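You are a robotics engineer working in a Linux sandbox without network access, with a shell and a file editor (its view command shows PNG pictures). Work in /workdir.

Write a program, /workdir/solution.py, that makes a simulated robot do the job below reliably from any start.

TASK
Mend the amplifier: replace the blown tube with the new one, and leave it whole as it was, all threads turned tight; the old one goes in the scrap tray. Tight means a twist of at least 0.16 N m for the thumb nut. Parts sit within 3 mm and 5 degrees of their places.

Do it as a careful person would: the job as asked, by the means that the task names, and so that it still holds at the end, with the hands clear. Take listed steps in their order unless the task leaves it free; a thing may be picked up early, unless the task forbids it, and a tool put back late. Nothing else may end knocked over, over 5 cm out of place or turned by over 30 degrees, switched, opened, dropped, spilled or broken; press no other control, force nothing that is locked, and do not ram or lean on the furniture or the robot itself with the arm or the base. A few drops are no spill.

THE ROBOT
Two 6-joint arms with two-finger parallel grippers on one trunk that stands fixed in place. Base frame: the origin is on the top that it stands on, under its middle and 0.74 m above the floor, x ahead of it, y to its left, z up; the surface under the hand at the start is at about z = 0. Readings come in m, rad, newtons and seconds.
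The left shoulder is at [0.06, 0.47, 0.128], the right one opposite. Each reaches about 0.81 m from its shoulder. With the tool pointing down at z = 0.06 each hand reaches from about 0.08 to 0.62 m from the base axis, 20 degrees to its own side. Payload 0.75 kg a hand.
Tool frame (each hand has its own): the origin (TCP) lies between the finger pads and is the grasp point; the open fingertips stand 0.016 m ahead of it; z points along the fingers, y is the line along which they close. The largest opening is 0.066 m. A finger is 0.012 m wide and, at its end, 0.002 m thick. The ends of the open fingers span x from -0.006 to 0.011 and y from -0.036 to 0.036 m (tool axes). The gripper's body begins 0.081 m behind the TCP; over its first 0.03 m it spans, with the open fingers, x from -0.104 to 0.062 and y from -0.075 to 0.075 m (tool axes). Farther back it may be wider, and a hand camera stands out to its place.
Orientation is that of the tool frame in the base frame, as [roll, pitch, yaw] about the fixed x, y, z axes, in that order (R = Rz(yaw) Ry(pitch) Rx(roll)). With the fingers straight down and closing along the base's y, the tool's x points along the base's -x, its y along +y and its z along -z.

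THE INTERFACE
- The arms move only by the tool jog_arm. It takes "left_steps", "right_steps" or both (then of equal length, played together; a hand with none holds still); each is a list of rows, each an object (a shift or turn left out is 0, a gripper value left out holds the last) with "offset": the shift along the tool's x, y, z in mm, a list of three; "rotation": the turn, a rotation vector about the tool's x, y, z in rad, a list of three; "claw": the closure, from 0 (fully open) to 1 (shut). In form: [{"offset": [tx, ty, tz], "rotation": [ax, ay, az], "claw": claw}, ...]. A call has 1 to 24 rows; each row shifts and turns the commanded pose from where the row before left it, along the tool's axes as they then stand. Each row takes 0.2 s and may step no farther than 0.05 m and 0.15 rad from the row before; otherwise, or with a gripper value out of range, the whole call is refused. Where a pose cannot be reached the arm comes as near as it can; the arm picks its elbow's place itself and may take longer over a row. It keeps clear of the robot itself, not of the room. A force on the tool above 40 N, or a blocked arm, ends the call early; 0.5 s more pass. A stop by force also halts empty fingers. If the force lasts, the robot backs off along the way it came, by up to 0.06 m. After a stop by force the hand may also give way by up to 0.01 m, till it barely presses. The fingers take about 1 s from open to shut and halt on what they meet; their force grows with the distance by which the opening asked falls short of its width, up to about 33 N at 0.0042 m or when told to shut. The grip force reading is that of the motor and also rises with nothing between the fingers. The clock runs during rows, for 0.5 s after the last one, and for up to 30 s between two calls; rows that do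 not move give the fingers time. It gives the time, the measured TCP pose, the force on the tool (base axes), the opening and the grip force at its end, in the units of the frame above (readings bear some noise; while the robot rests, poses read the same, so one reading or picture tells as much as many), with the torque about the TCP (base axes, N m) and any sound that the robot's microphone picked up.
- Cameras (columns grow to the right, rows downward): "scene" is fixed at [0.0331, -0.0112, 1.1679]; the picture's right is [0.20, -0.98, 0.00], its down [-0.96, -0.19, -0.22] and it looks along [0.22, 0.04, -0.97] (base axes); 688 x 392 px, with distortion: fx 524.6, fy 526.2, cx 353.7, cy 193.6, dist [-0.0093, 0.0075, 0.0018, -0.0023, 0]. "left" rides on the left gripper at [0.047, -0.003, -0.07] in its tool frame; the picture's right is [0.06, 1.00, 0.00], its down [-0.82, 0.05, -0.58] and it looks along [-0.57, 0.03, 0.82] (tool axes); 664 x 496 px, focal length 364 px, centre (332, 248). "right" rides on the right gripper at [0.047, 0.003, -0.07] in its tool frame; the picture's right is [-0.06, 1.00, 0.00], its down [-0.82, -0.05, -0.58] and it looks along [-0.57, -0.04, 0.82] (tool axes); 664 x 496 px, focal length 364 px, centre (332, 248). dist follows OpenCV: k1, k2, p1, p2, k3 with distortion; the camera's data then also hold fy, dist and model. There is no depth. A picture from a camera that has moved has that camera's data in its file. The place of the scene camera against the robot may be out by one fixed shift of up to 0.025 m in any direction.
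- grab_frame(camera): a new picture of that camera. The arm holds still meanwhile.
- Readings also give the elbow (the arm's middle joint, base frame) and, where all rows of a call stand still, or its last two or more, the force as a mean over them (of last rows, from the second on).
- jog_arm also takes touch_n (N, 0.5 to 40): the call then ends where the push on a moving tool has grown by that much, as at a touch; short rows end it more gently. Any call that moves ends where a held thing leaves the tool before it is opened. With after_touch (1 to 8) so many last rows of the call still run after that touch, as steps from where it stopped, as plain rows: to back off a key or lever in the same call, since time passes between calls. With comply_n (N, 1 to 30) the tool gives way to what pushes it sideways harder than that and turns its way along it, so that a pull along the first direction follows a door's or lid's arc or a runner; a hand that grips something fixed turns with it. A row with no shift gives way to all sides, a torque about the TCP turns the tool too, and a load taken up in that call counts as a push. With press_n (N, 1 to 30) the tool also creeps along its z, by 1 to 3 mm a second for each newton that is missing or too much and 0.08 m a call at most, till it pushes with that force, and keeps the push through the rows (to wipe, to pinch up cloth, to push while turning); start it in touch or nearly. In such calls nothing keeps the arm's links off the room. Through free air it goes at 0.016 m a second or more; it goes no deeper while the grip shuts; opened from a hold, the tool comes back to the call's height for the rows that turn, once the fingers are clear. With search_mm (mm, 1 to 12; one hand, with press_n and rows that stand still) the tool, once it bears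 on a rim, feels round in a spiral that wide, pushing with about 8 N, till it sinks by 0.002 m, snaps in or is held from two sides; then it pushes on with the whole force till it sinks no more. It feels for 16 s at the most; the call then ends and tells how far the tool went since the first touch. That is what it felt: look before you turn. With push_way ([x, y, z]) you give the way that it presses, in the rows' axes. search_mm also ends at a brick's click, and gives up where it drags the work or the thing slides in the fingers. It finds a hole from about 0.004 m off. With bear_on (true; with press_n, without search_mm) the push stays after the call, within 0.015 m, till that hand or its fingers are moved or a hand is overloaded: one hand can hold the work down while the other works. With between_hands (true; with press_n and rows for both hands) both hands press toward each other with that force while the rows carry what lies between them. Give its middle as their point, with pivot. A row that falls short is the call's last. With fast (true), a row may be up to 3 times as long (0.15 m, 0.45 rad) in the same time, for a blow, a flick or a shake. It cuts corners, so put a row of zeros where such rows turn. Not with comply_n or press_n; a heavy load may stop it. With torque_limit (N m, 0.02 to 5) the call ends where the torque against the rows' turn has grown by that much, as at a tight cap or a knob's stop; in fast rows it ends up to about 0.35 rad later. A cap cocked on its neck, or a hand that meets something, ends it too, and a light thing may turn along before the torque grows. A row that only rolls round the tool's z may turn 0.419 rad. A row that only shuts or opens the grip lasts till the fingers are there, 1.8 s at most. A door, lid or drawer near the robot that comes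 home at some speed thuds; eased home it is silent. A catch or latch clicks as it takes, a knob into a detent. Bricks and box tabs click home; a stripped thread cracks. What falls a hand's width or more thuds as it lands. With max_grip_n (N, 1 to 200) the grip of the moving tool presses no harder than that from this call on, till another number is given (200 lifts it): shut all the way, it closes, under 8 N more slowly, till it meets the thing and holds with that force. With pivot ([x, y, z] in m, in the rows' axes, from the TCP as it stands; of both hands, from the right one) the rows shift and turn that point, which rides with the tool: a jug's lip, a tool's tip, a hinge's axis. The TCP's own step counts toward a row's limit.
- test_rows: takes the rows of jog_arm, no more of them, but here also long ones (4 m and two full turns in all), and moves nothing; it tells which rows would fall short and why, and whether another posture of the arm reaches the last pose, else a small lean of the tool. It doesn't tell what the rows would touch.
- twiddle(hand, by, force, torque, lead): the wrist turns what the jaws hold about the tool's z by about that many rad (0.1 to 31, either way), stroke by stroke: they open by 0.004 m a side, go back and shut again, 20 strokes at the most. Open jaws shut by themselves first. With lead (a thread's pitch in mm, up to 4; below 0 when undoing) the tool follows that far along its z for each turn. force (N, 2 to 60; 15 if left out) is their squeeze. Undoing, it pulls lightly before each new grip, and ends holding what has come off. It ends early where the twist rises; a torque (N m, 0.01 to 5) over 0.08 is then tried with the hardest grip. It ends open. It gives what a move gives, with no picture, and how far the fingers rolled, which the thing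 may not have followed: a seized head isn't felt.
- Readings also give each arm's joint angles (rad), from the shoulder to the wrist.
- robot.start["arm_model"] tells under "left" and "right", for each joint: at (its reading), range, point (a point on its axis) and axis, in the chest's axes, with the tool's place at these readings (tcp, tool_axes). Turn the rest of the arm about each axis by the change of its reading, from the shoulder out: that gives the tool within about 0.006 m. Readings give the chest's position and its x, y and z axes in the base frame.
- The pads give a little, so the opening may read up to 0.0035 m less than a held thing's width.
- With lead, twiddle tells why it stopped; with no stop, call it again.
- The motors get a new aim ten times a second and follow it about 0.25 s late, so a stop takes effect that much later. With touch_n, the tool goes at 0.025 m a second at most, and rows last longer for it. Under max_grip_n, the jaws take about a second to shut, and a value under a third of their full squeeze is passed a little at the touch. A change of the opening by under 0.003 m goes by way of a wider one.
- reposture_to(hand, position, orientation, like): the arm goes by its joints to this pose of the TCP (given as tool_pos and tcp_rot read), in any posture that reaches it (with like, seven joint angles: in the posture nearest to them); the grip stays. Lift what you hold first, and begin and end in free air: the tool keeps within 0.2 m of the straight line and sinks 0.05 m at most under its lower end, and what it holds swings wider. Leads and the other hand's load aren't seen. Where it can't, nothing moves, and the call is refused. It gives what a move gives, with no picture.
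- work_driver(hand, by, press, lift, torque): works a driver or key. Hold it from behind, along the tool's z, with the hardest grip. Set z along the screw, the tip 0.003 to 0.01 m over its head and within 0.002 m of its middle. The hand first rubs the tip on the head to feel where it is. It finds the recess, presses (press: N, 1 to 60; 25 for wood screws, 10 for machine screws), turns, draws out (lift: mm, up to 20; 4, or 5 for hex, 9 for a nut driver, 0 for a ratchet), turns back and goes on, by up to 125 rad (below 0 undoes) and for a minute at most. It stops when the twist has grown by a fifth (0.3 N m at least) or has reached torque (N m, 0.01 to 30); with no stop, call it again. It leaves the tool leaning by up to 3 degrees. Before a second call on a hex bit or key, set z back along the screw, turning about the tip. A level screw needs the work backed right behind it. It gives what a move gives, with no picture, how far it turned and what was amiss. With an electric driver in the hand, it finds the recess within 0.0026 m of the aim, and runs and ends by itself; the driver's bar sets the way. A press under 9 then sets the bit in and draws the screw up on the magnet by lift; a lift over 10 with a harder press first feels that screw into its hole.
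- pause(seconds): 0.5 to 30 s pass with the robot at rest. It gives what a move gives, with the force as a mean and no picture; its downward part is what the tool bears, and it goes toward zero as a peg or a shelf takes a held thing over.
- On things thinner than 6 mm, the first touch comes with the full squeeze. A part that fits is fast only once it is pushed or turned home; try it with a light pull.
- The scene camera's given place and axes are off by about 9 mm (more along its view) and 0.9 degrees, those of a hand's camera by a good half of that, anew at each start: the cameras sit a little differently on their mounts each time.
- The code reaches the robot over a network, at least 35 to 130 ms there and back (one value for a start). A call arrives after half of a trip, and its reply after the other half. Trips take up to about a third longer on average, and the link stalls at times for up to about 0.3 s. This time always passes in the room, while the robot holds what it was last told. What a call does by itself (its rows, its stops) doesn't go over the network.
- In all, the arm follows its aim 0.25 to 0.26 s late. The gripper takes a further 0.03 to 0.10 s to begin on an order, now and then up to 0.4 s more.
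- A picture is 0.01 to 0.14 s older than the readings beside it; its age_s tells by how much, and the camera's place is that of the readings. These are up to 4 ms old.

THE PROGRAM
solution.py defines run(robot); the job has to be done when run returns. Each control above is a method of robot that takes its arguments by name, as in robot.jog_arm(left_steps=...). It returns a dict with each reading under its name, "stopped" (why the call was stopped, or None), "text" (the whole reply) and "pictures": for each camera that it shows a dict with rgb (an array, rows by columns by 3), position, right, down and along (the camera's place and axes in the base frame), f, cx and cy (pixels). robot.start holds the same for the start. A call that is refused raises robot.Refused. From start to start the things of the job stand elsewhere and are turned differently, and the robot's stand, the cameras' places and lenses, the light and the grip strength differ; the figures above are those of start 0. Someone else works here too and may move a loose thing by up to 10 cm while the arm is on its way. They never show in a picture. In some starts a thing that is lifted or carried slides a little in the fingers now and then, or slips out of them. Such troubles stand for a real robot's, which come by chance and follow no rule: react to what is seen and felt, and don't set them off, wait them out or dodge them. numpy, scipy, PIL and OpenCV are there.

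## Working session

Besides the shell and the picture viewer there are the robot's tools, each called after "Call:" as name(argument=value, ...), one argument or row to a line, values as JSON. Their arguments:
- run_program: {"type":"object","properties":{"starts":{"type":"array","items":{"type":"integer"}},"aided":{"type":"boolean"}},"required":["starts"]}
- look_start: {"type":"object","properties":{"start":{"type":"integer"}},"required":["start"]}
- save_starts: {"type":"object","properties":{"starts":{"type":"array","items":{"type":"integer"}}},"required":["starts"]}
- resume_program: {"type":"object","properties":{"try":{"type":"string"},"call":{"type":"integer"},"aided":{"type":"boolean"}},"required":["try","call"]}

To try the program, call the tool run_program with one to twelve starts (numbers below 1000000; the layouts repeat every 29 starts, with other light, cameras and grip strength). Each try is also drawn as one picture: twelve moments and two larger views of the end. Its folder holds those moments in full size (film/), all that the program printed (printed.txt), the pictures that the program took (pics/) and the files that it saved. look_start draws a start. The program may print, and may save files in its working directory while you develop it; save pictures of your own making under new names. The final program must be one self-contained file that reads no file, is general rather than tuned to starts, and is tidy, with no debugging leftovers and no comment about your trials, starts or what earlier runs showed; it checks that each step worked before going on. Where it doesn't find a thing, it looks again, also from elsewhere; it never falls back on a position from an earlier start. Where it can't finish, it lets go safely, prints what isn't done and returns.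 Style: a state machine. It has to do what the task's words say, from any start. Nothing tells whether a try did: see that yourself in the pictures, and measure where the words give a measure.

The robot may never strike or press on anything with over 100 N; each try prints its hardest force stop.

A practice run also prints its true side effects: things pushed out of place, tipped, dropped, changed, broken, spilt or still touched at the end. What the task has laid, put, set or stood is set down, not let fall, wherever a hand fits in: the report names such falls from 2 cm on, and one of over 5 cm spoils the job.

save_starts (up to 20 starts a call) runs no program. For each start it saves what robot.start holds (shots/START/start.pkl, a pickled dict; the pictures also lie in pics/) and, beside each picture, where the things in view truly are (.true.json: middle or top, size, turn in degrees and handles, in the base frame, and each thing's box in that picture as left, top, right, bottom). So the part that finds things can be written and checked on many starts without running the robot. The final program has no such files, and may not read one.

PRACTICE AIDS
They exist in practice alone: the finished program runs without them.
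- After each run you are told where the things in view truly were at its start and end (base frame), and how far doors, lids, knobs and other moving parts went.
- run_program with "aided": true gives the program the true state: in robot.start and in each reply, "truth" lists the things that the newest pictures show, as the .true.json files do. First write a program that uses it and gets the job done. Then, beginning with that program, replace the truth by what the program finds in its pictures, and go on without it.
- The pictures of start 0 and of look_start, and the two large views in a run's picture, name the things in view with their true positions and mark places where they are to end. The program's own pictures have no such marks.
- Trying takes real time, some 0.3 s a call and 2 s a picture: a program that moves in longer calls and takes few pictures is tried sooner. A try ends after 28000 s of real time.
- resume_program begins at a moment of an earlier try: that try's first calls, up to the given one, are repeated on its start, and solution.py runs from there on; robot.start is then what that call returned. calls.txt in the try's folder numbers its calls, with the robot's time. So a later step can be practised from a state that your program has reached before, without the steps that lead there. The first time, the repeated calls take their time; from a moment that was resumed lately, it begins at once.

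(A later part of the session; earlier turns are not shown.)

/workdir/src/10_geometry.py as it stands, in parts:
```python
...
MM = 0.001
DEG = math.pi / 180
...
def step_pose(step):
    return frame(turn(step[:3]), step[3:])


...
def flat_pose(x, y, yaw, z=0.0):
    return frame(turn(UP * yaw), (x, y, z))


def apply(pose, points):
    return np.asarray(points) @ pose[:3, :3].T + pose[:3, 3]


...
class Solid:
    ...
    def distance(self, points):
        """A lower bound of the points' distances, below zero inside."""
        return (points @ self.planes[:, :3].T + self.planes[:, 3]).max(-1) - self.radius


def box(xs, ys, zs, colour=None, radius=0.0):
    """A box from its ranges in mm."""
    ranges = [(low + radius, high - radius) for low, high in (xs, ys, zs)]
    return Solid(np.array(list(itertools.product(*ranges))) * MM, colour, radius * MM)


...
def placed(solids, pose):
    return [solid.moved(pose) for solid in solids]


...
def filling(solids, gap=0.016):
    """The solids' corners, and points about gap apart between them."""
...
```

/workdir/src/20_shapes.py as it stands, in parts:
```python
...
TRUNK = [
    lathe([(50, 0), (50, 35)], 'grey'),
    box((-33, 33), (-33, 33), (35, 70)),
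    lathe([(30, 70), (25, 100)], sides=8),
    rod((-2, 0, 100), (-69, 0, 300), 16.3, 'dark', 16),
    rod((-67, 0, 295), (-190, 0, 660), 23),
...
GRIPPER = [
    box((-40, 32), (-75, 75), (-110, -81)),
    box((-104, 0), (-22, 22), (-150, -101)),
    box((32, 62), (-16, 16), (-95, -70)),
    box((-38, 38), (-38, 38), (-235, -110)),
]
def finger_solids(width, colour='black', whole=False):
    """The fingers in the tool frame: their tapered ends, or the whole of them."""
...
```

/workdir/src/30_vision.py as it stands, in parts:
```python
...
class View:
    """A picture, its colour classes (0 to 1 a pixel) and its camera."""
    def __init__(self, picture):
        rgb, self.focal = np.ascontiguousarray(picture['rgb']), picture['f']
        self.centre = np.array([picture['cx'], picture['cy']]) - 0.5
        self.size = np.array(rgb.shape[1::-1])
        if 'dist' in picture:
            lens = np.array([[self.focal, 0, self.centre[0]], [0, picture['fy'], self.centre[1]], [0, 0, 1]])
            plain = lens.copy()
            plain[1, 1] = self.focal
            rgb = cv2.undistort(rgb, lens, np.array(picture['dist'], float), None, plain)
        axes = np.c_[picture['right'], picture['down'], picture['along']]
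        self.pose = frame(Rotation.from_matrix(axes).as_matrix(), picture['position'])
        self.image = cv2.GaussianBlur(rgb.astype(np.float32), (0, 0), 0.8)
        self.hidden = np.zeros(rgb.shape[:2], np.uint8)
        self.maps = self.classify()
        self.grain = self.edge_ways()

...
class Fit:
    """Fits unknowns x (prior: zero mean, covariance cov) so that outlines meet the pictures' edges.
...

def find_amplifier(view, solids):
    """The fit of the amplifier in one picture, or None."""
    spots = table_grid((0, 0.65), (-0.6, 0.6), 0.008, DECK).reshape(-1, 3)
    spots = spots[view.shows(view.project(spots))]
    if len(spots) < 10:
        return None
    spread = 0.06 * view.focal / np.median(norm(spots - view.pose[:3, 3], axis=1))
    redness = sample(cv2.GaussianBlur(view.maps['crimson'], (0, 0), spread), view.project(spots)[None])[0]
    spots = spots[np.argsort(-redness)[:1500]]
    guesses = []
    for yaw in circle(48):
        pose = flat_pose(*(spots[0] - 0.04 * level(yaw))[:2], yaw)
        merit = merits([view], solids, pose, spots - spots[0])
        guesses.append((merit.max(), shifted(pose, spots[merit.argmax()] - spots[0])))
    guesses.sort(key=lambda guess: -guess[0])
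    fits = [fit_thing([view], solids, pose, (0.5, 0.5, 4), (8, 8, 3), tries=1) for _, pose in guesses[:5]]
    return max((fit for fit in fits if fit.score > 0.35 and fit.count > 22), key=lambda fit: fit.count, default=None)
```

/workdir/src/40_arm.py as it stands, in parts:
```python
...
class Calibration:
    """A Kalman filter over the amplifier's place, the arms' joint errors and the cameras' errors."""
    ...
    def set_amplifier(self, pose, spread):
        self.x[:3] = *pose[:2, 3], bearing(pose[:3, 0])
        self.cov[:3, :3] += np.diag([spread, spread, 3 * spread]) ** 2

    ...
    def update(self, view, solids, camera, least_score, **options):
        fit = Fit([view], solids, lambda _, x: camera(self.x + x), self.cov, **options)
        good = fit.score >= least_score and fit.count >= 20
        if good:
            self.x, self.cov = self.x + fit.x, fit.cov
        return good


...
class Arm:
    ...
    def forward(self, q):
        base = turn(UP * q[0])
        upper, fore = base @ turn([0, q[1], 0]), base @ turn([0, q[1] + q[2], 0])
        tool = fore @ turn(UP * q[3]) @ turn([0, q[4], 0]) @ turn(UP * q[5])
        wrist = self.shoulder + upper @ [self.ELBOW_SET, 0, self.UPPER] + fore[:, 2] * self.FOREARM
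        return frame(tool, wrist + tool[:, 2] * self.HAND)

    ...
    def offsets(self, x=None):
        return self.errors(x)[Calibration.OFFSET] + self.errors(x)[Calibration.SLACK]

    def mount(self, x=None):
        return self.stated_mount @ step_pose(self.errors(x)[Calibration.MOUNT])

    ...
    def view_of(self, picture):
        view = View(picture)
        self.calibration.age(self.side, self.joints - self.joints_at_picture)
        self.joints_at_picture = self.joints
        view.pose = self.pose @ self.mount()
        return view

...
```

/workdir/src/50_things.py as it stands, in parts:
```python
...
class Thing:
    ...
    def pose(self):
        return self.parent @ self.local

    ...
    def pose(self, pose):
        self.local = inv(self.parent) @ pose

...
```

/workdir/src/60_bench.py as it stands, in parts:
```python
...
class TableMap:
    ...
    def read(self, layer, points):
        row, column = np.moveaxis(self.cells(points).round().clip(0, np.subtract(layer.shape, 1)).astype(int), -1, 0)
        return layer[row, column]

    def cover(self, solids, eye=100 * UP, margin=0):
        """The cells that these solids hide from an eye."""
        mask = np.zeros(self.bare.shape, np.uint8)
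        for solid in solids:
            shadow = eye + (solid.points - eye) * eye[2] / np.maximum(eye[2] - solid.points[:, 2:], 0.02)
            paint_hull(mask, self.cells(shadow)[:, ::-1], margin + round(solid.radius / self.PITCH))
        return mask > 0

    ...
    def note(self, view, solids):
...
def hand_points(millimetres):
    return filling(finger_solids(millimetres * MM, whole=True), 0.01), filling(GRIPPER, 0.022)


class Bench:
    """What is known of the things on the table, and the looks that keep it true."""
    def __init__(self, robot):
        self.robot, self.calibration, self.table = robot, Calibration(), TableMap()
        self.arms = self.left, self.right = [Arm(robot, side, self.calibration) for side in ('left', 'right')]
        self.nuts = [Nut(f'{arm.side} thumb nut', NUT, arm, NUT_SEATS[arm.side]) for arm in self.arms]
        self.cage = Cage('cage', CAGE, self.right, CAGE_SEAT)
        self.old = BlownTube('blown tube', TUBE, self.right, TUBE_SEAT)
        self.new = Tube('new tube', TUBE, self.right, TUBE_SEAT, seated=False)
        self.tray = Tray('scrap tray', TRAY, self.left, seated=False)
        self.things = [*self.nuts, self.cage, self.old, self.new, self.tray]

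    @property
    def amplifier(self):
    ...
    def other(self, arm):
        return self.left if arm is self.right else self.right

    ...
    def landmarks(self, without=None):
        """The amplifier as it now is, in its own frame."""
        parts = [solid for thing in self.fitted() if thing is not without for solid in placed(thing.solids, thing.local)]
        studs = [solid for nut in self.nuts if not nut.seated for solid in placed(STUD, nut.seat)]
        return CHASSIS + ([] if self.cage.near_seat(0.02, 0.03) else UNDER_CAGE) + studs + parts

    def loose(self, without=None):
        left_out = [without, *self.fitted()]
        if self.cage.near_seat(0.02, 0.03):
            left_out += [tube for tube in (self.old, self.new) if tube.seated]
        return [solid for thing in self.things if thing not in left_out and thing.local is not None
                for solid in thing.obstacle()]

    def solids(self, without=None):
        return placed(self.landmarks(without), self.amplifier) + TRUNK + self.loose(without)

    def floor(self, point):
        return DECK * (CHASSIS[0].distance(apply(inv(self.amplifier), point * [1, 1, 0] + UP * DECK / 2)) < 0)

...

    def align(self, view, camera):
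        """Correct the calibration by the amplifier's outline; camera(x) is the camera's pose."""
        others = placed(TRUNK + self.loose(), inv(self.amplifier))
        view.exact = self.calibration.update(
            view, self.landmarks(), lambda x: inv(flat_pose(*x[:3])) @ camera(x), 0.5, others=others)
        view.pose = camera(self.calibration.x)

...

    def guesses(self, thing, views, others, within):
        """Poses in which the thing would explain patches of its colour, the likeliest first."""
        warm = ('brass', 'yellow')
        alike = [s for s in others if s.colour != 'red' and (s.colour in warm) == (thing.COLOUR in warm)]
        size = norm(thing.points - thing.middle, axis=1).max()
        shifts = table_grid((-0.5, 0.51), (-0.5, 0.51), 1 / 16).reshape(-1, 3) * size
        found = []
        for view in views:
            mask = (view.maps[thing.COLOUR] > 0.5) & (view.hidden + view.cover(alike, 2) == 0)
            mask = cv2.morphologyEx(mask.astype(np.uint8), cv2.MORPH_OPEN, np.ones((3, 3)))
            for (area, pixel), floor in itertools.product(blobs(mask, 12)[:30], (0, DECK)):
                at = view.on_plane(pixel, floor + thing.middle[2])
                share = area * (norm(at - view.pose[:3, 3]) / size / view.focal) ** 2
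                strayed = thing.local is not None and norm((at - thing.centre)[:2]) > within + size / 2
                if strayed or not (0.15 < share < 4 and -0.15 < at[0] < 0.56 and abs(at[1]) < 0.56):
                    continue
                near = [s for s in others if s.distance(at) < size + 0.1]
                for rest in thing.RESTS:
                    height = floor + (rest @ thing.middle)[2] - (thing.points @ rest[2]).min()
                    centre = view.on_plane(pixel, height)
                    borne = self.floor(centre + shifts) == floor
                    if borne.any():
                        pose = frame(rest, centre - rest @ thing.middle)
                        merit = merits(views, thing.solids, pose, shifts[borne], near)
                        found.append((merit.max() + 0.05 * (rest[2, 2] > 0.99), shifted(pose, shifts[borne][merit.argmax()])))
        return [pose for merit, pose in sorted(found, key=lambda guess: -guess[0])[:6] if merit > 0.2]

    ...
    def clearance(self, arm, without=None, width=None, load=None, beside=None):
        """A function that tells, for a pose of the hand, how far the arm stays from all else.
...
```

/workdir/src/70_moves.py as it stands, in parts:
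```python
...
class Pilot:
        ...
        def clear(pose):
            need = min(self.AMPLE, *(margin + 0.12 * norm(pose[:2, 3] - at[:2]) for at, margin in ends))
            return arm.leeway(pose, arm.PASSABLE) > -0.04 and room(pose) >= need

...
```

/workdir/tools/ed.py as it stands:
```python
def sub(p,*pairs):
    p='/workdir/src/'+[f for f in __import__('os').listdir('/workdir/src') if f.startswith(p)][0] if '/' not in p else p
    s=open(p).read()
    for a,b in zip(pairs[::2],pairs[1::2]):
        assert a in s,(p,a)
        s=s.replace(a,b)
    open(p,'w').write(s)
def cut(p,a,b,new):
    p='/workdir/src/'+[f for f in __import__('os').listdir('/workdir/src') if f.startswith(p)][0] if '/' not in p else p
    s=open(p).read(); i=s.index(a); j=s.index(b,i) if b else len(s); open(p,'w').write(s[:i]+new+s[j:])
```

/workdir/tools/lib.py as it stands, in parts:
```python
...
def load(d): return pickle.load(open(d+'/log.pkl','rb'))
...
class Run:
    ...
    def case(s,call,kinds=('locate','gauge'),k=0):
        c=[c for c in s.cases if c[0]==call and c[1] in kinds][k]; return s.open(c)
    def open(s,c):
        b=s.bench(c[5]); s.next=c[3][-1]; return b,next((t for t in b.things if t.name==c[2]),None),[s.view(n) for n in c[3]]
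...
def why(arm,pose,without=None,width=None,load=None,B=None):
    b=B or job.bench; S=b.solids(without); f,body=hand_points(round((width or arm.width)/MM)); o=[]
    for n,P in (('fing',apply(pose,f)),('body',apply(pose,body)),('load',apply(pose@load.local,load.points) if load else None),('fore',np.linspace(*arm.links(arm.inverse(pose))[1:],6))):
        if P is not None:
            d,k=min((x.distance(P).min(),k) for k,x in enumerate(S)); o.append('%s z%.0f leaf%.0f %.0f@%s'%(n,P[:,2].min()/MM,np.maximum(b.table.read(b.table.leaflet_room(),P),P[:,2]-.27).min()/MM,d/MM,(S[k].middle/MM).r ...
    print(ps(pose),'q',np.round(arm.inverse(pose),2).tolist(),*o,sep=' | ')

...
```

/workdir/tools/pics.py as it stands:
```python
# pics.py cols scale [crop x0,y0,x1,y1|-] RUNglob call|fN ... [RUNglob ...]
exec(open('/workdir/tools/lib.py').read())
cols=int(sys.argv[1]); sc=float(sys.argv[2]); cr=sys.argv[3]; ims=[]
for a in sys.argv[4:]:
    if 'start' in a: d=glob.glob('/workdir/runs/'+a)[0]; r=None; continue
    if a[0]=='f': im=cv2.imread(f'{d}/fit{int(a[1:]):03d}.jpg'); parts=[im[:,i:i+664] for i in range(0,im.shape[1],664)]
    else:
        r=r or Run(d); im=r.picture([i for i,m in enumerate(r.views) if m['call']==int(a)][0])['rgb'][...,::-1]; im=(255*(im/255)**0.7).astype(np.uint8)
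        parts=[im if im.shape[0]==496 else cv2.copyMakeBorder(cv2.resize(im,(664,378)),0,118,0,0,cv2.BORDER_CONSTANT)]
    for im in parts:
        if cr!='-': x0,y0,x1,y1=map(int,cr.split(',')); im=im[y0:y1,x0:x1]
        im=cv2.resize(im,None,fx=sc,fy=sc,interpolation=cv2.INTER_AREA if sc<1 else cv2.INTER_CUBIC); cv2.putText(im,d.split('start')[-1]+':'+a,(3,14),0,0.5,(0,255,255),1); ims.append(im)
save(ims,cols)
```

```bash
cd /workdir && cat src/20_shapes.py; cat > tools/t41.py <<'E'
exec(open('/workdir/tools/lib.py').read())
r=Run('025_start214'); b,th,v=r.case(74); a=b.left
why(a,a.pose,th,None,th,B=b); print(b.clearance(a,th,None,th)(a.pose)/MM)
for k in range(69,77):
    o=r.log[k][2]; print(k,o.get('left_force'),o.get('left_ft_torque'))
E
python tools/t41.py 2>&1 | tail -12; python tools/pics.py 2 1 - 025_start214 74 79 2>&1 | tail -3
```

```text
# ---------------------------------------------------------------- shapes
# The amplifier's frame is on the table under the middle socket, x toward the transformers.
# A loose thing's frame is at its foot.  A tube's red stripe faces along its -x.

TABLE_RGB = np.array([116, 145, 112])
DECK = 58 * MM
STUD_Y = 126 * MM
THREAD_PITCH = 1 * MM
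THREAD_TURNS = 6

CHASSIS = [
    box((-40, 120), (-150, 150), (8, 58), 'red', 4),
    box((73.7, 98.3), (-109.5, -30.5), (58, 123.5), 'dark'),
    box((73.7, 98.3), (44.5, 105.5), (58, 111.3), 'dark'),
    box((58, 114), (-104, -36), (58, 118)),
    box((58, 114), (49, 101), (58, 106)),
    lathe([(13.2, 109.7), (13.2, 110)], 'light', (90, 4)),
    lathe([(13.2, 58), (9, 100)], None, (90, 4)),
    box((-41, -40), (-143, 143), (0, 49)),
    box((-53, -40), (10, 85), (22, 44)),
]
STUD = [lathe([(2.75, 0), (2.75, 9.5)], 'light', sides=10)]
TUBE = [
    lathe([(4, 0), (4, 12)], 'dark', sides=8),
    lathe([(9, 4), (9, 12)], sides=8),
    lathe([(15.95, 12), (15.95, 30)], 'dark'),
    lathe([(14.35, 30), (14.35, 70)], 'glass'),
    lathe([(14, 70), (14, 73.5), (13, 78.7), (10.4, 82.9), (6.6, 85.9), (2.4, 87.3)], 'mirror'),
]
UNDER_CAGE = [
    lathe([(16.1, 58), (16.1, 70)], 'light'),
    lathe([(16.1, 58), (16.1, 70)], 'light', (0, -56)),
    lathe([(15.5, 71), (14.3, 135), (6, 145)], None, (0, -56), 10),
    lathe([(11.9, 62), (11.9, 108)], 'light', (0, 56)),
    lathe([(14.3, 58), (14.3, 62)], 'light', (0, 56)),
]
CAGE = [
    box((-29, 29), (-88, 88), (0, 98), 'dark'),
    box((-16, 16), (-140, 140), (0, 2), 'dark'),
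    box((-6, 6), (-52, 52), (98, 131)),
]
NUT = [
    lathe([(12.4, 6), (12.4, 15)], 'brass'),
    lathe([(6, 0), (6, 6)], 'brass', sides=10),
    lathe([(3.15, 15), (3.15, 15.05)], 'black', sides=12),
    lathe([(3.15, -0.05), (3.15, 0)], 'black', sides=12),
]
TRAY = [Solid(corners([lathe([(12.6, z), (12.6, z + 0.1)], None, (x * a, y * b), 12)
                       for x, y, z in ((50, 29, 0), (57.5, 32, 31.5)) for a in (1, -1) for b in (1, -1)]), 'yellow')]
TRAY_WALLS = [box(*sides, (0, 32), 'yellow') for sides in (
    ((-70, -65), (-45, 45)), ((65, 70), (-45, 45)), ((-70, 70), (-45, -40)), ((-70, 70), (40, 45)))]
TRAY_FLOOR = 4 * MM

TUBE_SEAT = flat_pose(0, 0, 0, 59 * MM)
CAGE_SEAT = flat_pose(0, 0, 0, DECK)
NUT_SEATS = dict(left=flat_pose(0, STUD_Y, -90 * DEG, 60 * MM), right=flat_pose(0, -STUD_Y, 90 * DEG, 60 * MM))

# The robot's trunk in the base frame, an arm's foot, and a gripper's body in its tool frame.
TRUNK = [
    lathe([(50, 0), (50, 35)], 'grey'),
    box((-33, 33), (-33, 33), (35, 70)),
    lathe([(30, 70), (25, 100)], sides=8),
    rod((-2, 0, 100), (-69, 0, 300), 16.3, 'dark', 16),
    rod((-67, 0, 295), (-190, 0, 660), 23),
]
FOOT = lathe([(110, 0), (50, 150)], sides=8)
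GRIPPER = [
    box((-40, 32), (-75, 75), (-110, -81)),
    box((-104, 0), (-22, 22), (-150, -101)),
    box((32, 62), (-16, 16), (-95, -70)),
    box((-38, 38), (-38, 38), (-235, -110)),
]


def finger_solids(width, colour='black', whole=False):
    """The fingers in the tool frame: their tapered ends, or the whole of them."""
    layers = [((-0.3, 9.4), (-0.55, 1.1), 14.6), ((-14.9, 18.3), (3.1, 21.0), -30.0)]
    if whole:
        layers += [((-22, 23), (4.5, 27), -47.0), ((-28, -10), (6.3, 27), -70.0)]
    points = np.array([[x, y, z] for xs, ys, z in layers for x in xs for y in ys]) * MM + [0, width / 2, 0]
    return [Solid(points * [1, side, 1], colour) for side in (1, -1)]


[223, -76, 31] t14 h-59 | q | [-1.31, 0.71, 1.18, 0.11, 1.03, -0.34] | fing z14 leaf238 13@[ 337. -230.   33.] | body z83 leaf204 11@[ 297. -230.  107.] | load z14 leaf257 20@[ 257. -230.   24.] | fore z224 leaf311 104@[ 297. -230.  107.]
10.508785894483452
69 [-0.2, 0.6, 0.1] [-0.04, 0.04, 0.02]
70 [-3.1, 7.2, 7.8] [-1.66, -0.83, 0.17]
71 [-4.6, 12.3, 9.9] [-2.27, -1.22, 0.18]
72 [-6.1, 15.0, 11.5] [-2.77, -1.43, 0.37]
73 [-4.8, 11.9, 13.5] [-2.88, -1.3, 0.41]
74 None None
75 [-10.2, 26.7, 15.7] [-4.16, -1.98, 0.44]
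76 [-0.2, -0.9, 1.1] [-0.33, -0.2, 0.07]
```

View /workdir/view/a.png

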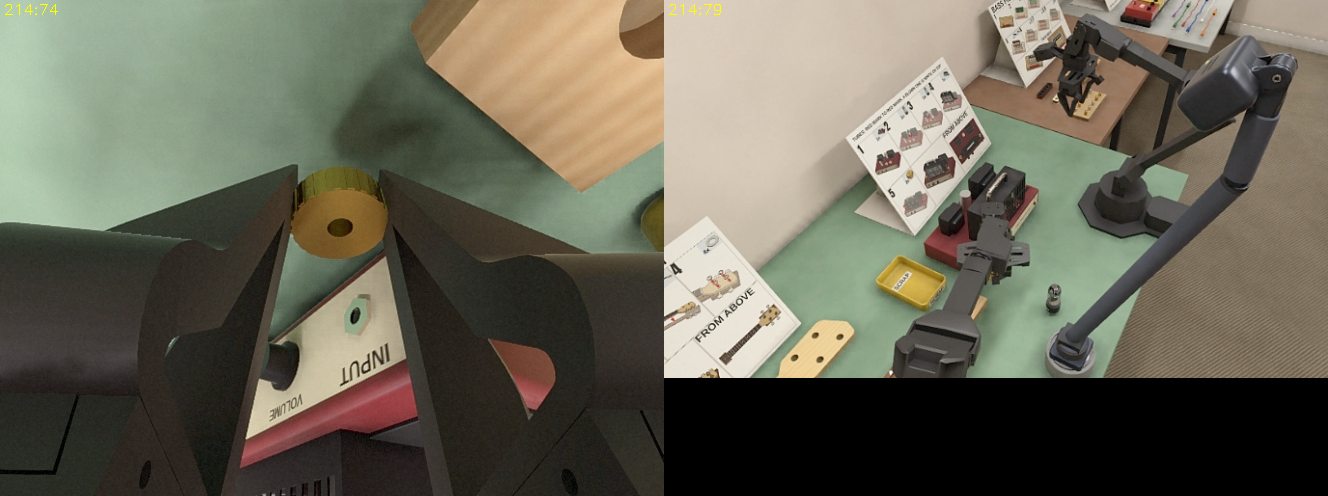

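```bash
cd /workdir && sed -n 95,209p src/10_geometry.py; cat > tools/t41.py <<'E'
exec(open('/workdir/tools/lib.py').read())
r=Run('025_start214'); b,th,v=r.case(74); a=b.left
P=filling(GRIPPER,0.003); W=apply(a.pose,P)
d=np.array([s.distance(W) for s in b.solids(th)]).min(0); k=d.argmin(); print(d[k]/MM,P[k]/MM,(W[k]-a.pose[:3,3])/MM, np.cross(W[k]-a.pose[:3,3],[-4.8,11.9,13.5]))
print([len(x) for x in hand_points(34)])
E
python tools/t41.py 2>&1 | tail -12
```

```text
def bearing(vector):
    return math.atan2(vector[1], vector[0])


def level(angle):
    return np.array([math.cos(angle), math.sin(angle), 0.0])


def turn_between(a, b):
    """The shortest rotation vector that takes direction a to direction b."""
    axis = np.cross(a, b)
    return unit(axis) * math.atan2(norm(axis), np.dot(a, b))


def split(pose, axis=UP):
    """How the pose's z leans from this axis (a rotation vector), and its yaw with the lean undone."""
    lean = turn_between(axis, pose[:3, 2])
    return lean, bearing(turn(-lean) @ pose[:3, 0] * axis[2])


def circle(count):
    return wrap(np.arange(count) * 2 * math.pi / count)


def ramp(value, zero, one):
    return np.clip((value - zero) / (one - zero), 0, 1)


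def hand_pose(at, heading, tilt=0.0):
    """Fingers down, the camera looking toward heading; tilt leans the fingers that way."""
    return frame(turn(UP * heading) @ turn([0, -tilt, 0]) @ np.diag([-1.0, 1.0, -1.0]), at)


class Solid:
    """The convex hull of points, rounded by a radius.  Without a colour it only hides things."""

    def __init__(self, points, colour=None, radius=0.0):
        self.points, self.colour, self.radius = np.asarray(points, float), colour, radius
        hull = ConvexHull(self.points)
        faces = hull.equations
        face, corner = np.nonzero(hull.neighbors > np.arange(len(faces))[:, None])
        other = hull.neighbors[face, corner]
        sharp = (faces[face, :3] * faces[other, :3]).sum(1) < 0.99999
        self.edges = np.c_[hull.simplices[face, corner - 1], hull.simplices[face, corner - 2]][sharp]
        self.sides = faces[np.c_[face, other][sharp]]
        self.planes = np.unique(faces.round(7), axis=0)
        self.middle = self.points.mean(0)
        self.size = norm(self.points - self.middle, axis=1).max() + radius

    def moved(self, pose):
        result, back = copy.copy(self), inv(pose)
        result.points, result.middle = apply(pose, self.points), apply(pose, self.middle)
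        result.sides, result.planes = self.sides @ back, self.planes @ back
        return result

    def outline(self, eye, gap):
        """Points of the outline seen from eye, gap rad apart, and their outward normals."""
        facing = self.sides[..., :3] @ eye + self.sides[..., 3] > 0
        a, b = self.points[self.edges[facing[:, 0] != facing[:, 1]].T]
        normal = unit(np.cross(a - eye, b - eye))
        normal *= -np.sign(normal @ (self.middle - eye))[:, None]
        count = np.maximum(1, np.round(norm(unit(a - eye) - unit(b - eye), axis=1) / gap)).astype(int)
        edge = np.repeat(np.arange(len(a)), count)
        share = (np.arange(len(edge)) - (np.cumsum(count) - count)[edge] + 0.5) / count[edge]
        return a[edge] + (b - a)[edge] * share[:, None] + normal[edge] * self.radius, normal[edge]

    def blocks(self, eye, points, length=1.0):
        """Which rays from eye through the points meet the solid, up to length times as far."""
        slope = (points - eye) @ self.planes[:, :3].T
        room = self.radius - self.planes[:, :3] @ eye - self.planes[:, 3]
        cut = room / np.where(abs(slope) < 1e-12, 1e-12, slope)
        enter = np.where(slope < 0, cut, 0).max(1, initial=0)
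        leave = np.where(slope >= 0, cut, length).min(1, initial=length)
        return enter < leave

    def distance(self, points):
        """A lower bound of the points' distances, below zero inside."""
        return (points @ self.planes[:, :3].T + self.planes[:, 3]).max(-1) - self.radius


def box(xs, ys, zs, colour=None, radius=0.0):
    """A box from its ranges in mm."""
    ranges = [(low + radius, high - radius) for low, high in (xs, ys, zs)]
    return Solid(np.array(list(itertools.product(*ranges))) * MM, colour, radius * MM)


def lathe(profile, colour=None, at=(0, 0), sides=20):
    """An upright round solid from (radius, height) pairs in mm."""
    ring = np.array([level(a) for a in circle(sides)]) / math.cos(math.pi / sides)
    return Solid(np.vstack([ring * r + [*at, z] for r, z in profile]) * MM, colour)


def rod(a, b, radius, colour=None, sides=8):
    """A round bar between two points, in mm."""
    a, way = np.asarray(a), np.subtract(b, a)
    bar = lathe([(radius, 0), (radius, norm(way))], colour, sides=sides)
    return bar.moved(frame(turn(turn_between(UP, way)), a * MM))


def placed(solids, pose):
    return [solid.moved(pose) for solid in solids]


def corners(solids):
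    return np.vstack([solid.points for solid in solids])


def filling(solids, gap=0.016):
    """The solids' corners, and points about gap apart between them."""
    share = np.linspace(0, 1, 17)[:, None, None, None]
    inner = np.vstack([(s.points * share + s.points[:, None] * (1 - share)).reshape(-1, 3) for s in solids])
    cells = np.round(inner / gap) @ [1, 1e3, 1e6]
    return np.vstack([corners(solids), inner[np.unique(cells, return_index=True)[1]]])


3.272171562250764 [-104.     8.2 -101. ] [ 44.8 -62.7 123.1] [-2.3 -1.2  0.2]
[228, 241]
```

```bash
cd /workdir && cat > tools/t42.py <<'E'
import glob,pickle,numpy as np
for d in sorted(glob.glob('/workdir/runs/02[0-9]_*')):
    try: L=pickle.load(open(d+'/log.pkl','rb'))
    except Exception: continue
    last={}; out=[]; H=[]
    for k,(n,kw,o) in enumerate(L):
        H.append([o[s+'_tool_pos'] for s in ('left','right')] if 'left_tool_pos' in o else H[-1])
        t=o.get('truth') or []; t=t['things'] if isinstance(t,dict) else t
        for x in t:
            if x['name'] not in ('new tube','blown tube','tube cage','scrap tray','tube amplifier','tube rest','amplifier leaflet') or 'centre' not in x: continue
            c=np.array(x['centre']); p=last.get(x['name'])
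            if p and np.linalg.norm(c-p[1])>0.006 and np.linalg.norm(np.array(H[p[0]:]).reshape(-1,3)-p[1],axis=1).min()>0.075: out.append((x['name'],p[0],k,p[1].round(3).tolist(),c.round(3).tolist()))
            last[x['name']]=(k,c)
    if out: print(d[14:],out[:3])
E
python tools/t42.py 2>&1 | tail -20 | cut -c1-300
```

```text
021_start10 [('new tube', 324, 325, [-0.078, 0.091, 0.016], [-0.104, 0.102, 0.016])]
023_start121 [('tube amplifier', 220, 221, [0.33, -0.23, 0.062], [0.315, -0.249, 0.082]), ('blown tube', 170, 223, [0.297, -0.23, 0.102], [0.287, -0.256, 0.125]), ('blown tube', 224, 225, [0.287, -0.256, 0.125], [0.29, -0.263, 0.137])]
023_start126 [('blown tube', 394, 395, [0.197, 0.14, 0.037], [0.219, 0.153, 0.02])]
```

```bash
cd /workdir && tools/seg 025_start227 121 147 2>&1 | cut -c1-190; grep -n "truly\|slip\|fell\|drop" runs/025_start227/*.txt | head -5 | cut -c1-200
```

```text
#121 t305 r 5 | [149.7 -82.1 181.2][-0.5 0.2] hd 90.1 F[-1 -4 -1] Tz0.00 w36.0
#122 t306 r 3 | [148.3 -79.0 183.7][-0.0 -0.2] hd 90.6 F[-0 -3 -1] Tz0.00 w36.0
#123 t308 r 3 | [147.8 -80.5 181.9][-0.3 0.2] hd 90.7 F[0 2 0] Tz0.00 w36.0
#124 t309 r 2 g=200 | [148.0 -80.4 181.9][-0.3 0.1] hd 90.7 F[-0 -2 1] Tz-0.01 w6.6
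#125 t311 r 8 | [148.5 -80.0 199.3][-0.7 -0.1] hd 90.3 F[-1 -2 -5] Tz-0.01 w6.6
#126 t314 r 10 | [147.0 -79.3 291.1][-0.4 -0.1] hd 90.9 F[-1 -5 -6] Tz0.01 w9.3
#127   f62 look/align 0.97 n31 chi0.4
#127   gauge cage: ok f63 0.82/0.66 n27 of1 [0.9 6.8 163.7][2.7 -0.8] yaw -0.3 d8.1mm 3.2deg TRUE-est[-1.0 -5.7 -4.1] yaw 1 tilt 2
=== #127 set_aside cage
#128   f64 overview/align 0.82 n90 chi0.2
#129 t318 r 11 | [-62.1 -158.2 285.8][-1.8 2.4] hd 30.5 F[-0 1 1] Tz0.01 w0.0 heard: thud stopped in row 11 (right hand): the held thing left the tool
!!! TROUBLE the cage left the fingers
=== #129 recover cage
#130 t319 l 1 | [214.7 470.7 280.3][-1.1 -0.7] hd 0.2 F[0 0 1] Tz0.00 w40.2
#131 t320 r 1 | [-62.1 -158.4 285.5][-1.8 2.3] hd 30.5 F[-0 1 1] Tz0.02 w12.0
#132   f65 overview/align 0.84 n52 chi0.2
=== #132 find cage
#133 t322 r 6 | [-62.9 -159.8 421.7][7.6 6.0] hd 30.6 F[1 -3 -3] Tz-0.03 w12.0
#134 t325 r 12 | [-43.3 -257.0 419.6][14.5 2.4] hd 100.2 F[0 1 1] Tz0.04 w12.0
#135 t327 r 1 | [-43.8 -257.2 419.3][14.5 2.4] hd 100.3 F[0 2 2] Tz0.02 w65.7
#136   f66 look/align 0.84 n87 chi1.0
#136   locate cage: ok f68 0.89/0.74 n54 of7 [-214.4 -76.6 -0.1][-0.2 0.5] yaw -57.9 d158.3mm 3.1deg TRUE-est[-1.2 0.4 -0.4] yaw -58 tilt 0
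#137 t333 r 21 | [-159.3 -123.1 262.5][-5.0 -14.0] hd -19.9 F[2 -2 -2] Tz0.02 w65.7
#138   f74 look/align 0.91 n61 chi0.7
#138   locate cage: ok f75 0.94/0.79 n132 of1 [-213.8 -77.2 -0.3][-0.1 0.2] yaw -58.2 d0.9mm 0.5deg TRUE-est[-1.5 1.1 -0.2] yaw -58 tilt 0
=== #138 pick cage
#139 t334 r 1 | [-159.4 -124.2 262.5][-5.6 -14.2] hd -19.9 F[3 -3 -2] Tz0.03 w35.7
#140 t337 r 11 | [-60.9 -158.6 167.2][-0.5 0.1] hd 32.2 F[-1 2 -1] Tz0.00 w35.7
#141   f76 look/align 0.88 n64 chi0.8
#141   locate cage: ok f77 0.99/0.91 n81 of1 [-214.5 -76.8 -0.1][-0.2 0.1] yaw -58.2 d0.9mm 0.2deg TRUE-est[-0.5 0.6 -0.4] yaw -58 tilt 0
#142 t339 r 4 | [-64.0 -158.8 152.7][0.0 0.2] hd 32.2 F[0 -2 -1] Tz-0.01 w35.7
#143 t341 r 5 | [-65.1 -156.9 124.8][-0.3 0.2] hd 32.2 F[1 -1 -0] Tz-0.03 w35.7
#144 t342 r 3 | [-64.4 -158.7 122.8][-0.6 0.1] hd 32.2 F[-0 2 -1] Tz-0.05 w35.7
#145 t344 r 2 g=200 | [-64.4 -158.7 122.8][-0.6 0.1] hd 32.2 F[-1 0 0] Tz-0.01 w6.3
#146 t346 r 8 | [-64.1 -158.6 139.1][-0.3 -0.3] hd 32.1 F[1 0 -5] Tz0.01 w6.3
#147 t347 r 4 | [-65.3 -158.1 148.9][-0.6 -0.0] hd 32.3 F[-0 1 -4] Tz0.02 w6.3
```

```bash
cd /workdir && tools/seg 025_start143 319 345 2>&1 | cut -c1-190; echo;  tools/seg 025_start143 425 438 2>&1 | cut -c1-190; echo; tools/seg 025_start219 54 70 2>&1 | cut -c1-190
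```

```text
#319   f258 look/align 0.78 n152 chi1.1
#319   locate right nut: ok f259 0.96/0.82 n67 of1 [39.9 -121.5 57.1][0.0 -0.0] yaw 75.9 d0.5mm 0.3deg TRUE-est[-0.9 -0.5 1.4] yaw 8 tilt 0
#320 t613 r 5 | [284.9 -205.2 92.9][14.4 -3.6] hd 75.8 F[2 0 -0] Tz-0.01 w33.8
#321 t615 r 4 | [284.3 -205.2 79.2][14.5 -3.9] hd 75.3 F[1 1 1] Tz-0.03 w33.8
#322 t616 r 2 g=200 | [284.0 -204.8 79.3][14.7 -3.8] hd 75.5 F[0 1 0] Tz0.03 w22.1
#323 t619 r 9 | [284.9 -205.1 98.5][14.8 -4.0] hd 75.8 F[0 -0 -0] Tz-0.04 w0.0 stopped in row 9 (right hand): the held thing left the tool
!!! TROUBLE the right nut left the fingers
=== #323 recover right nut
#324 t620 l 1 | [218.9 468.0 282.2][-0.7 -1.3] hd -0.4 F[-0 -0 0] Tz0.02 w66.0
#325 t621 r 1 | [284.4 -204.6 98.7][14.9 -3.8] hd 76.0 F[0 0 1] Tz0.01 w12.0
#326 t623 r 8 | [284.1 -204.6 138.0][15.0 -3.8] hd 76.0 F[-0 1 0] Tz0.03 w12.0
#327   f260 overview/align 0.97 n103 chi0.3
=== #327 find right nut
#328 t625 r 5 | [265.7 -237.3 189.4][13.1 -7.5] hd 60.1 F[-0 0 -2] Tz0.02 w12.0
#329 t627 r 1 | [266.4 -238.0 189.4][13.0 -7.6] hd 60.0 F[0 0 0] Tz0.02 w66.0
#330   f261 look/align 0.88 n155 chi0.5
#330   locate right nut: ok f263 0.92/0.79 n33 of7 [38.3 -123.9 57.6][-0.0 0.0] yaw 0.5 d19.0mm 75.7deg TRUE-est[-0.3 -0.1 0.9] yaw 8 tilt 0
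#331 t632 r 21 | [324.5 -205.6 167.6][-0.3 15.4] hd 179.8 F[-2 -2 -1] Tz-0.03 w66.0
#332   f269 look/align 0.92 n115 chi0.6
#332   locate right nut: ok f270 0.92/0.63 n72 of1 [37.7 -124.1 58.5][-0.0 0.0] yaw 0.4 d1.1mm 0.1deg TRUE-est[0.3 0.1 0.0] yaw 8 tilt 0
=== #332 pick right nut
#333 t634 r 3 | [323.5 -205.1 170.4][-0.1 15.0] hd -179.7 F[0 1 0] Tz-0.04 w66.0
#334   f271 look/align 0.90 n110 chi0.5
#334   locate right nut: ok f272 0.90/0.40 n38 of1 [38.1 -124.2 59.0][0.0 -0.1] yaw 0.3 d0.6mm 0.2deg TRUE-est[-0.1 0.2 -0.5] yaw 8 tilt 0
#335 t639 r 21 | [264.4 -240.7 174.4][13.5 -8.0] hd 59.8 F[0 1 2] Tz0.02 w66.0
#336   f273 look/align 0.84 n153 chi0.7
#336   locate right nut: ok f274 0.93/0.66 n78 of1 [38.0 -124.3 58.5][-0.0 0.0] yaw 0.3 d0.5mm 0.1deg TRUE-est[0.0 0.3 -0.0] yaw 8 tilt 0
#337 t641 r 1 | [264.1 -241.7 173.2][13.0 -7.9] hd 60.0 F[2 3 2] Tz0.02 w34.1
#338 t643 r 7 | [283.7 -208.4 111.1][14.4 0.4] hd 90.1 F[-0 0 0] Tz0.05 w34.1
#339   f275 look/align 0.72 n123 chi1.0
#339   locate right nut: ok f276 0.94/0.84 n67 of1 [38.1 -123.8 57.6][-0.1 -0.0] yaw 1.1 d1.0mm 0.8deg TRUE-est[-0.0 -0.2 0.9] yaw 8 tilt 0
#340 t645 r 5 | [283.0 -207.1 93.7][15.1 0.5] hd 91.0 F[0 2 1] Tz0.07 w34.1
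#341 t647 r 4 | [283.1 -208.6 79.5][14.8 0.2] hd 90.7 F[-1 -1 -0] Tz-0.04 w34.1
#342 t648 r 3 | [284.1 -207.8 79.2][14.8 0.2] hd 90.7 F[-0 -2 -1] Tz-0.01 w34.1
#343 t649 r 2 g=200 | [284.1 -207.3 80.0][15.0 0.2] hd 90.9 F[0 1 -0] Tz0.04 w23.7
#344 t652 r 9 | [286.2 -207.3 98.9][15.1 -0.4] hd 90.8 F[2 2 -0] Tz0.01 w23.7
#345 t653 r 4 | [284.7 -206.8 108.6][15.1 -0.2] hd 91.0 F[0 1 -2] Tz0.01 w23.7

#425 t802 l 3 | [286.9 46.1 91.5][-14.5 -4.1] hd -74.0 F[1 -2 0] Tz0.01 w34.1
#426 t803 l 4 | [287.1 47.0 79.0][-14.4 -4.2] hd -74.4 F[-0 1 -0] Tz0.00 w34.1
#427 t804 l 2 g=200 | [287.5 47.3 79.0][-14.3 -4.3] hd -74.4 F[-1 0 1] Tz0.03 w23.7
#428 t807 l 9 | [287.2 46.4 94.0][-14.1 -4.0] hd -73.8 F[2 -4 -0] Tz-0.03 w7.3
!!! TROUBLE the left nut left the fingers
=== #428 recover left nut
#429 t808 l 1 | [287.3 46.1 94.0][-14.1 -4.3] hd -73.9 F[1 -3 -1] Tz-0.01 w19.0
#430 t810 l 8 | [288.1 46.4 130.1][-13.5 -4.2] hd -74.0 F[0 -0 -2] Tz0.02 w19.0
#431 t811 r 1 | [219.1 -470.2 278.9][0.6 -0.2] hd -0.2 F[-0 0 -0] Tz0.04 w40.3
#432   f295 overview/align 0.87 n118 chi0.4
=== #432 find left nut
#433 t813 l 4 | [280.9 83.5 186.3][-15.2 -2.7] hd -79.9 F[0 -0 -1] Tz0.00 w19.0
#434 t814 l 1 | [279.9 82.9 186.3][-15.3 -2.6] hd -79.8 F[1 -1 1] Tz0.02 w66.0
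#435   f296 look/align 0.88 n154 chi0.6
#435   locate left nut: ok f298 0.93/0.81 n39 of7 [40.4 123.8 57.6][0.1 0.0] yaw 0.0 d14.8mm 88.1deg TRUE-est[-0.4 0.2 0.9] yaw 30 tilt 0
#436 t820 l 19 | [277.5 35.6 188.0][-0.1 -0.1] hd 40.0 F[-3 5 -3] Tz-0.03 w66.0
#437 t821 l 3 | [278.7 34.6 177.9][-0.3 -0.1] hd 40.0 F[-1 0 0] Tz-0.01 w66.0
#438   f304 look/align 0.95 n136 chi1.2
#438   locate left nut: ok f305 0.88/0.89 n75 of1 [40.4 124.3 57.5][0.1 -0.1] yaw -0.7 d0.5mm 0.7deg TRUE-est[-0.4 -0.3 1.0] yaw 30 tilt 0
=== #438 pick left nut

#54 t149 l 5 | [194.8 -47.7 95.2][-14.3 0.3] hd -90.0 F[-0 -3 -1] Tz-0.01 w22.2
#55   f36 look/align 0.65 n72 chi1.2
#55   gauge left nut: ok f37 0.94/0.45 n48 of1 [-0.5 126.3 73.6][-0.3 1.1] yaw -90.6 d0.5mm 1.4deg TRUE-est[0.3 0.7 0.9] yaw 22 tilt 2
#56 t151 l 3 | [195.0 -47.5 106.8][-13.7 0.5] hd -90.1 F[2 -5 -1] Tz-0.05 w22.2
=== #56 set_aside left nut
#57   f38 overview/align 0.88 n92 chi0.2
#58 t153 l 4 | [236.1 -46.0 111.2][-14.5 -1.2] hd -89.6 F[0 1 -1] Tz0.04 w0.0 stopped in row 4 (left hand): the held thing left the tool
!!! TROUBLE the left nut left the fingers
=== #58 recover left nut
#59 t154 l 1 | [236.2 -45.5 111.1][-14.3 -1.2] hd -89.6 F[1 -1 -0] Tz-0.01 w12.0
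#60 t156 l 8 | [236.1 -46.3 144.0][-13.8 -0.9] hd -89.7 F[2 -7 -0] Tz0.01 w12.0
#61 t157 r 1 | [215.8 -470.5 279.0][0.8 -0.6] hd -0.1 F[-0 0 0] Tz0.00 w66.0
#62   f39 overview/align 0.87 n97 chi0.2
=== #62 find left nut
#63 t159 l 4 | [230.2 -8.7 203.5][-14.8 -2.6] hd -80.1 F[2 -3 1] Tz-0.01 w12.0
#64 t160 l 1 | [229.4 -8.5 203.2][-14.8 -2.4] hd -80.0 F[2 -4 2] Tz0.00 w65.8
#65   f40 look/align 0.90 n158 chi1.0
#65   locate left nut: ok f48 0.86/0.66 n30 of8 [41.4 137.7 69.6][-54.9 79.8] yaw 5.3 d21.3mm 127.1deg TRUE-est[1.4 1.0 1.3] yaw 39 tilt 90
#66 t165 l 15 | [214.1 471.0 276.8][-1.4 0.1] hd 0.5 F[-1 0 -2] Tz0.02 w65.8
#67 t168 r 13 | [224.4 -68.3 273.1][12.0 -7.7] hd 60.1 F[-1 -3 -2] Tz0.02 w66.0
#68 t169 r 5 | [225.9 -68.1 173.3][12.8 -7.8] hd 59.7 F[1 3 1] Tz-0.04 w66.0
#69   f49 look/align 0.98 n108 chi0.6
#69   locate left nut: ok f50 0.77/0.66 n62 of7 [42.9 138.4 69.4][-56.0 70.5] yaw 9.2 d1.7mm 7.9deg TRUE-est[0.2 -0.1 0.6] yaw 39 tilt 90
=== #69 pick left nut
#70 t172 l 1 | [214.8 471.5 277.4][-1.1 0.0] hd 0.2 F[-0 0 -2] Tz0.00 w33.8
```

```bash
cd /workdir && cat tools/ed.py && cat > /tmp/e1.py <<'E'
exec(open('/workdir/tools/ed.py').read())
cut('60','    def align(self, view, camera):','    def guesses(self, thing','''    def align(self, view, camera, least_score=0.5):
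        """Correct the calibration by the amplifier's outline; camera(x) is the camera's pose."""
        others = placed(TRUNK + self.loose(), inv(self.amplifier))
        view.exact = self.calibration.update(
            view, self.landmarks(), lambda x: inv(flat_pose(*x[:3])) @ camera(x), least_score, others=others)
        view.pose = camera(self.calibration.x)

    def seek(self, view, camera):
        """Seek the amplifier anew.  The things beside it stay where they are."""
        before = self.calibration.x.copy(), self.calibration.cov.copy()
        beside = [(thing, thing.pose) for thing in self.things
                  if thing.local is not None and not thing.holder and not self.floor(thing.centre)]
        for pose in amplifier_guesses(view, self.landmarks()):
            self.calibration.set_amplifier(pose, 0.02)
            self.align(view, camera, 0.65)
            if view.exact:
                self.sighted = True
                break
            self.calibration.x, self.calibration.cov = map(np.copy, before)
        for thing, pose in beside:
            thing.pose = pose

    def take_in(self, view, camera, seek):
        if self.sighted:
            self.align(view, camera)
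        if seek and not view.exact:
            self.seek(view, camera)

    def look(self, arm, at_other_hand=False, seek=False):
        """A picture of a hand's camera."""
        view = arm.view_of(self.robot.grab_frame(camera=arm.side)['pictures'][arm.side])
        view.hidden = view.cover(placed(finger_solids(arm.width, whole=True), arm.pose)
                                 + ([] if at_other_hand else self.other(arm).solids()), 4)
        self.take_in(view, lambda x: arm.forward(arm.joints + arm.offsets(x)) @ arm.mount(x), seek)
        if not seek:
            self.table.note(view, self.solids() + self.other(arm).solids())
        return view

    def overview(self, seek=False):
        """A picture of the scene camera, which the trunk helps to place as long as the amplifier cannot."""
        view = View(self.robot.grab_frame(camera='scene')['pictures']['scene'])
        stated, arms = view.pose, self.left.solids() + self.right.solids()

        def camera(x):
            return stated @ step_pose(x[self.calibration.index['scene']])

        view.pose = camera(self.calibration.x)
        view.hidden = view.cover(arms, 5)
        if not self.sighted:
            self.calibration.update(view, TRUNK, camera, 0.55)
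            view.pose = camera(self.calibration.x)
        self.take_in(view, camera, seek)
        if view.exact and not seek:
            self.table.note(view, self.solids() + arms)
        return view

''')
sub('60',"        self.things = [*self.nuts, self.cage, self.old, self.new, self.tray]\n","        self.things = [*self.nuts, self.cage, self.old, self.new, self.tray]\n        self.sighted = False\n",
"    return filling(finger_solids(millimetres * MM, whole=True), 0.01), filling(GRIPPER, 0.022)",
'''    """Points of the fingers at this opening, and of the skin of the gripper's body."""
    body = filling(GRIPPER, 0.011)
    skin = np.min([solid.distance(body) for solid in GRIPPER], axis=0) > -5 * MM
    return filling(finger_solids(millimetres * MM, whole=True), 0.01), body[skin]''')
sub('20','box((-104, 0), (-22, 22), (-150, -101))','box((-106, 0), (-23, 23), (-150, -100))')
sub('30',"        self.hidden = np.zeros(rgb.shape[:2], np.uint8)\n","        self.hidden, self.exact = np.zeros(rgb.shape[:2], np.uint8), False\n",
'''def find_amplifier(view, solids):
    """The fit of the amplifier in one picture, or None."""''','''def amplifier_guesses(view, solids):
    """Poses in which the amplifier fits a picture, the best first."""''',
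"    if len(spots) < 10:\n        return None","    if len(spots) < 10:\n        return []",
"(0.5, 0.5, 4), (8, 8, 3), tries=1)","(2, 2, 4), (8, 8, 6), tries=1)",
"    return max((fit for fit in fits if fit.score > 0.35 and fit.count > 22), key=lambda fit: fit.count, default=None)",
"    return [fit.pose for fit in sorted(fits, key=lambda fit: -fit.count) if fit.score > 0.4 and fit.count > 30]")
E
python /tmp/e1.py && cat > tools/t43.py <<'E'
exec(open('/workdir/tools/lib.py').read())
import time
AMP={}
for n in range(29):
    for f in glob.glob(f'/workdir/shots/{n}/pics/*.true.json'):
        t=json.load(open(f)); t=t['things'] if isinstance(t,dict) else t
        for x in t:
            if x['name']=='tube cage': AMP[n]=np.array(x['centre'][:2])
class R:
    def __init__(s,start): s.start=start
    def grab_frame(s,camera): return s.start
_u=Calibration.update; SC=[]
_F=Fit.__init__
def fi(s,*a,**k):
    _F(s,*a,**k)
    if len(s.x)==45: SC.append('%.2f/%d'%(s.score,s.count))
Fit.__init__=fi
for n in (list(range(29))+list(range(300,360)))[int(sys.argv[1])::2]:
    st=pickle.load(open(f'/workdir/shots/{n}/start.pkl','rb')); o=[]; odd=False
    for cam in ('scene','right'):
        b=Bench(R(st)); SC.clear(); t=time.time()
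        v=b.overview(seek=True) if cam=='scene' else b.look(b.right,seek=True)
        e=norm(b.calibration.x[:2]-AMP[n%29])/MM
        o.append(f'{cam} {" ".join(SC)} '+('err %.0f yaw %.0f'%(e,b.calibration.x[2]/DEG) if v.exact else 'NONE'))
        odd|= (cam=='scene' and (not v.exact or e>15 or float(SC[-1][:4])<0.75)) or v.exact and (e>40 or abs(b.calibration.x[2])>0.12)
    print('ODD' if odd else 'ok',n,' | '.join(o),flush=True)
E
(python tools/t43.py 0 > /tmp/a0.txt 2>&1 & python tools/t43.py 1 > /tmp/a1.txt 2>&1; wait); cat /tmp/a[01].txt | grep -v '^ok' | tail -30; cat /tmp/a[01].txt | grep -c 'right.*NONE'
```

```text
def sub(p,*pairs):
    p='/workdir/src/'+[f for f in __import__('os').listdir('/workdir/src') if f.startswith(p)][0] if '/' not in p else p
    s=open(p).read()
    for a,b in zip(pairs[::2],pairs[1::2]):
        assert a in s,(p,a)
        s=s.replace(a,b)
    open(p,'w').write(s)
def cut(p,a,b,new):
    p='/workdir/src/'+[f for f in __import__('os').listdir('/workdir/src') if f.startswith(p)][0] if '/' not in p else p
    s=open(p).read(); i=s.index(a); j=s.index(b,i) if b else len(s); open(p,'w').write(s[:i]+new+s[j:])
ODD 339 scene 0.84/21 0.71/126 err 8 yaw 1 | right 0.91/153 err 8 yaw 1
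ODD 341 scene 0.68/19 0.70/81 err 23 yaw -0 | right  NONE
ODD 347 scene 0.98/55 0.64/89 0.65/88 NONE | right 0.97/170 err 8 yaw 1
ODD 357 scene 0.70/19 0.64/125 0.64/125 NONE | right  NONE
ODD 359 scene 0.88/23 0.74/96 err 7 yaw -1 | right 0.95/155 err 11 yaw -4
ODD 1 scene 0.40/4 0.87/167 err 23 yaw 0 | right 0.95/123 err 6 yaw 1
ODD 9 scene 0.79/23 0.62/126 0.63/127 NONE | right  NONE
ODD 11 scene 0.94/30 0.67/86 err 5 yaw 1 | right 0.85/195 err 11 yaw -4
ODD 15 scene 1.00/11 0.70/107 err 15 yaw 1 | right 0.95/192 err 9 yaw 3
ODD 17 scene 0.93/54 0.71/84 err 5 yaw -0 | right  NONE
ODD 23 scene 0.90/35 0.72/93 err 5 yaw 0 | right 0.91/111 err 15 yaw 2
ODD 304 scene 0.94/32 0.61/100 0.61/100 0.61/100 NONE | right 0.96/152 err 16 yaw -5
ODD 306 scene 0.97/38 0.74/96 err 2 yaw 0 | right  NONE
ODD 310 scene 1.00/15 0.70/145 err 21 yaw -0 | right 0.93/157 err 6 yaw 1
ODD 312 scene 0.90/26 0.71/103 err 1 yaw -0 | right  NONE
ODD 314 scene 0.97/28 0.72/100 err 3 yaw 0 | right  NONE
ODD 316 scene 0.79/27 0.74/129 err 7 yaw -0 | right  NONE
ODD 318 scene 0.87/27 0.73/100 err 1 yaw 0 | right 0.97/246 err 6 yaw 1
ODD 320 scene 1.00/23 0.73/117 err 18 yaw -0 | right 0.95/144 err 8 yaw 1
ODD 324 scene 1.00/17 0.73/143 err 5 yaw -0 | right 0.78/88 err 7 yaw -1
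ODD 330 scene 0.93/27 0.71/97 err 18 yaw 1 | right 0.83/156 err 15 yaw -4
ODD 334 scene 0.96/25 NONE | right 0.95/189 err 7 yaw 3
ODD 336 scene 0.91/10 0.68/147 err 7 yaw -0 | right  NONE
ODD 338 scene 0.71/12 0.76/136 err 25 yaw -0 | right 0.94/144 err 3 yaw -1
ODD 342 scene 0.86/18 0.74/141 err 6 yaw -0 | right 0.97/152 err 5 yaw 2
ODD 344 scene 0.82/14 0.70/123 err 5 yaw 0 | right 0.96/191 err 9 yaw 4
ODD 346 scene 0.88/22 0.70/96 err 5 yaw 0 | right 0.94/147 err 8 yaw -3
ODD 352 scene 0.89/31 0.68/82 err 3 yaw -0 | right 0.98/143 err 6 yaw 1
ODD 356 scene 0.89/33 0.70/90 err 0 yaw 0 | right 0.97/135 err 15 yaw -2
ODD 358 scene 0.98/40 0.69/83 err 6 yaw -0 | right  NONE
29
```

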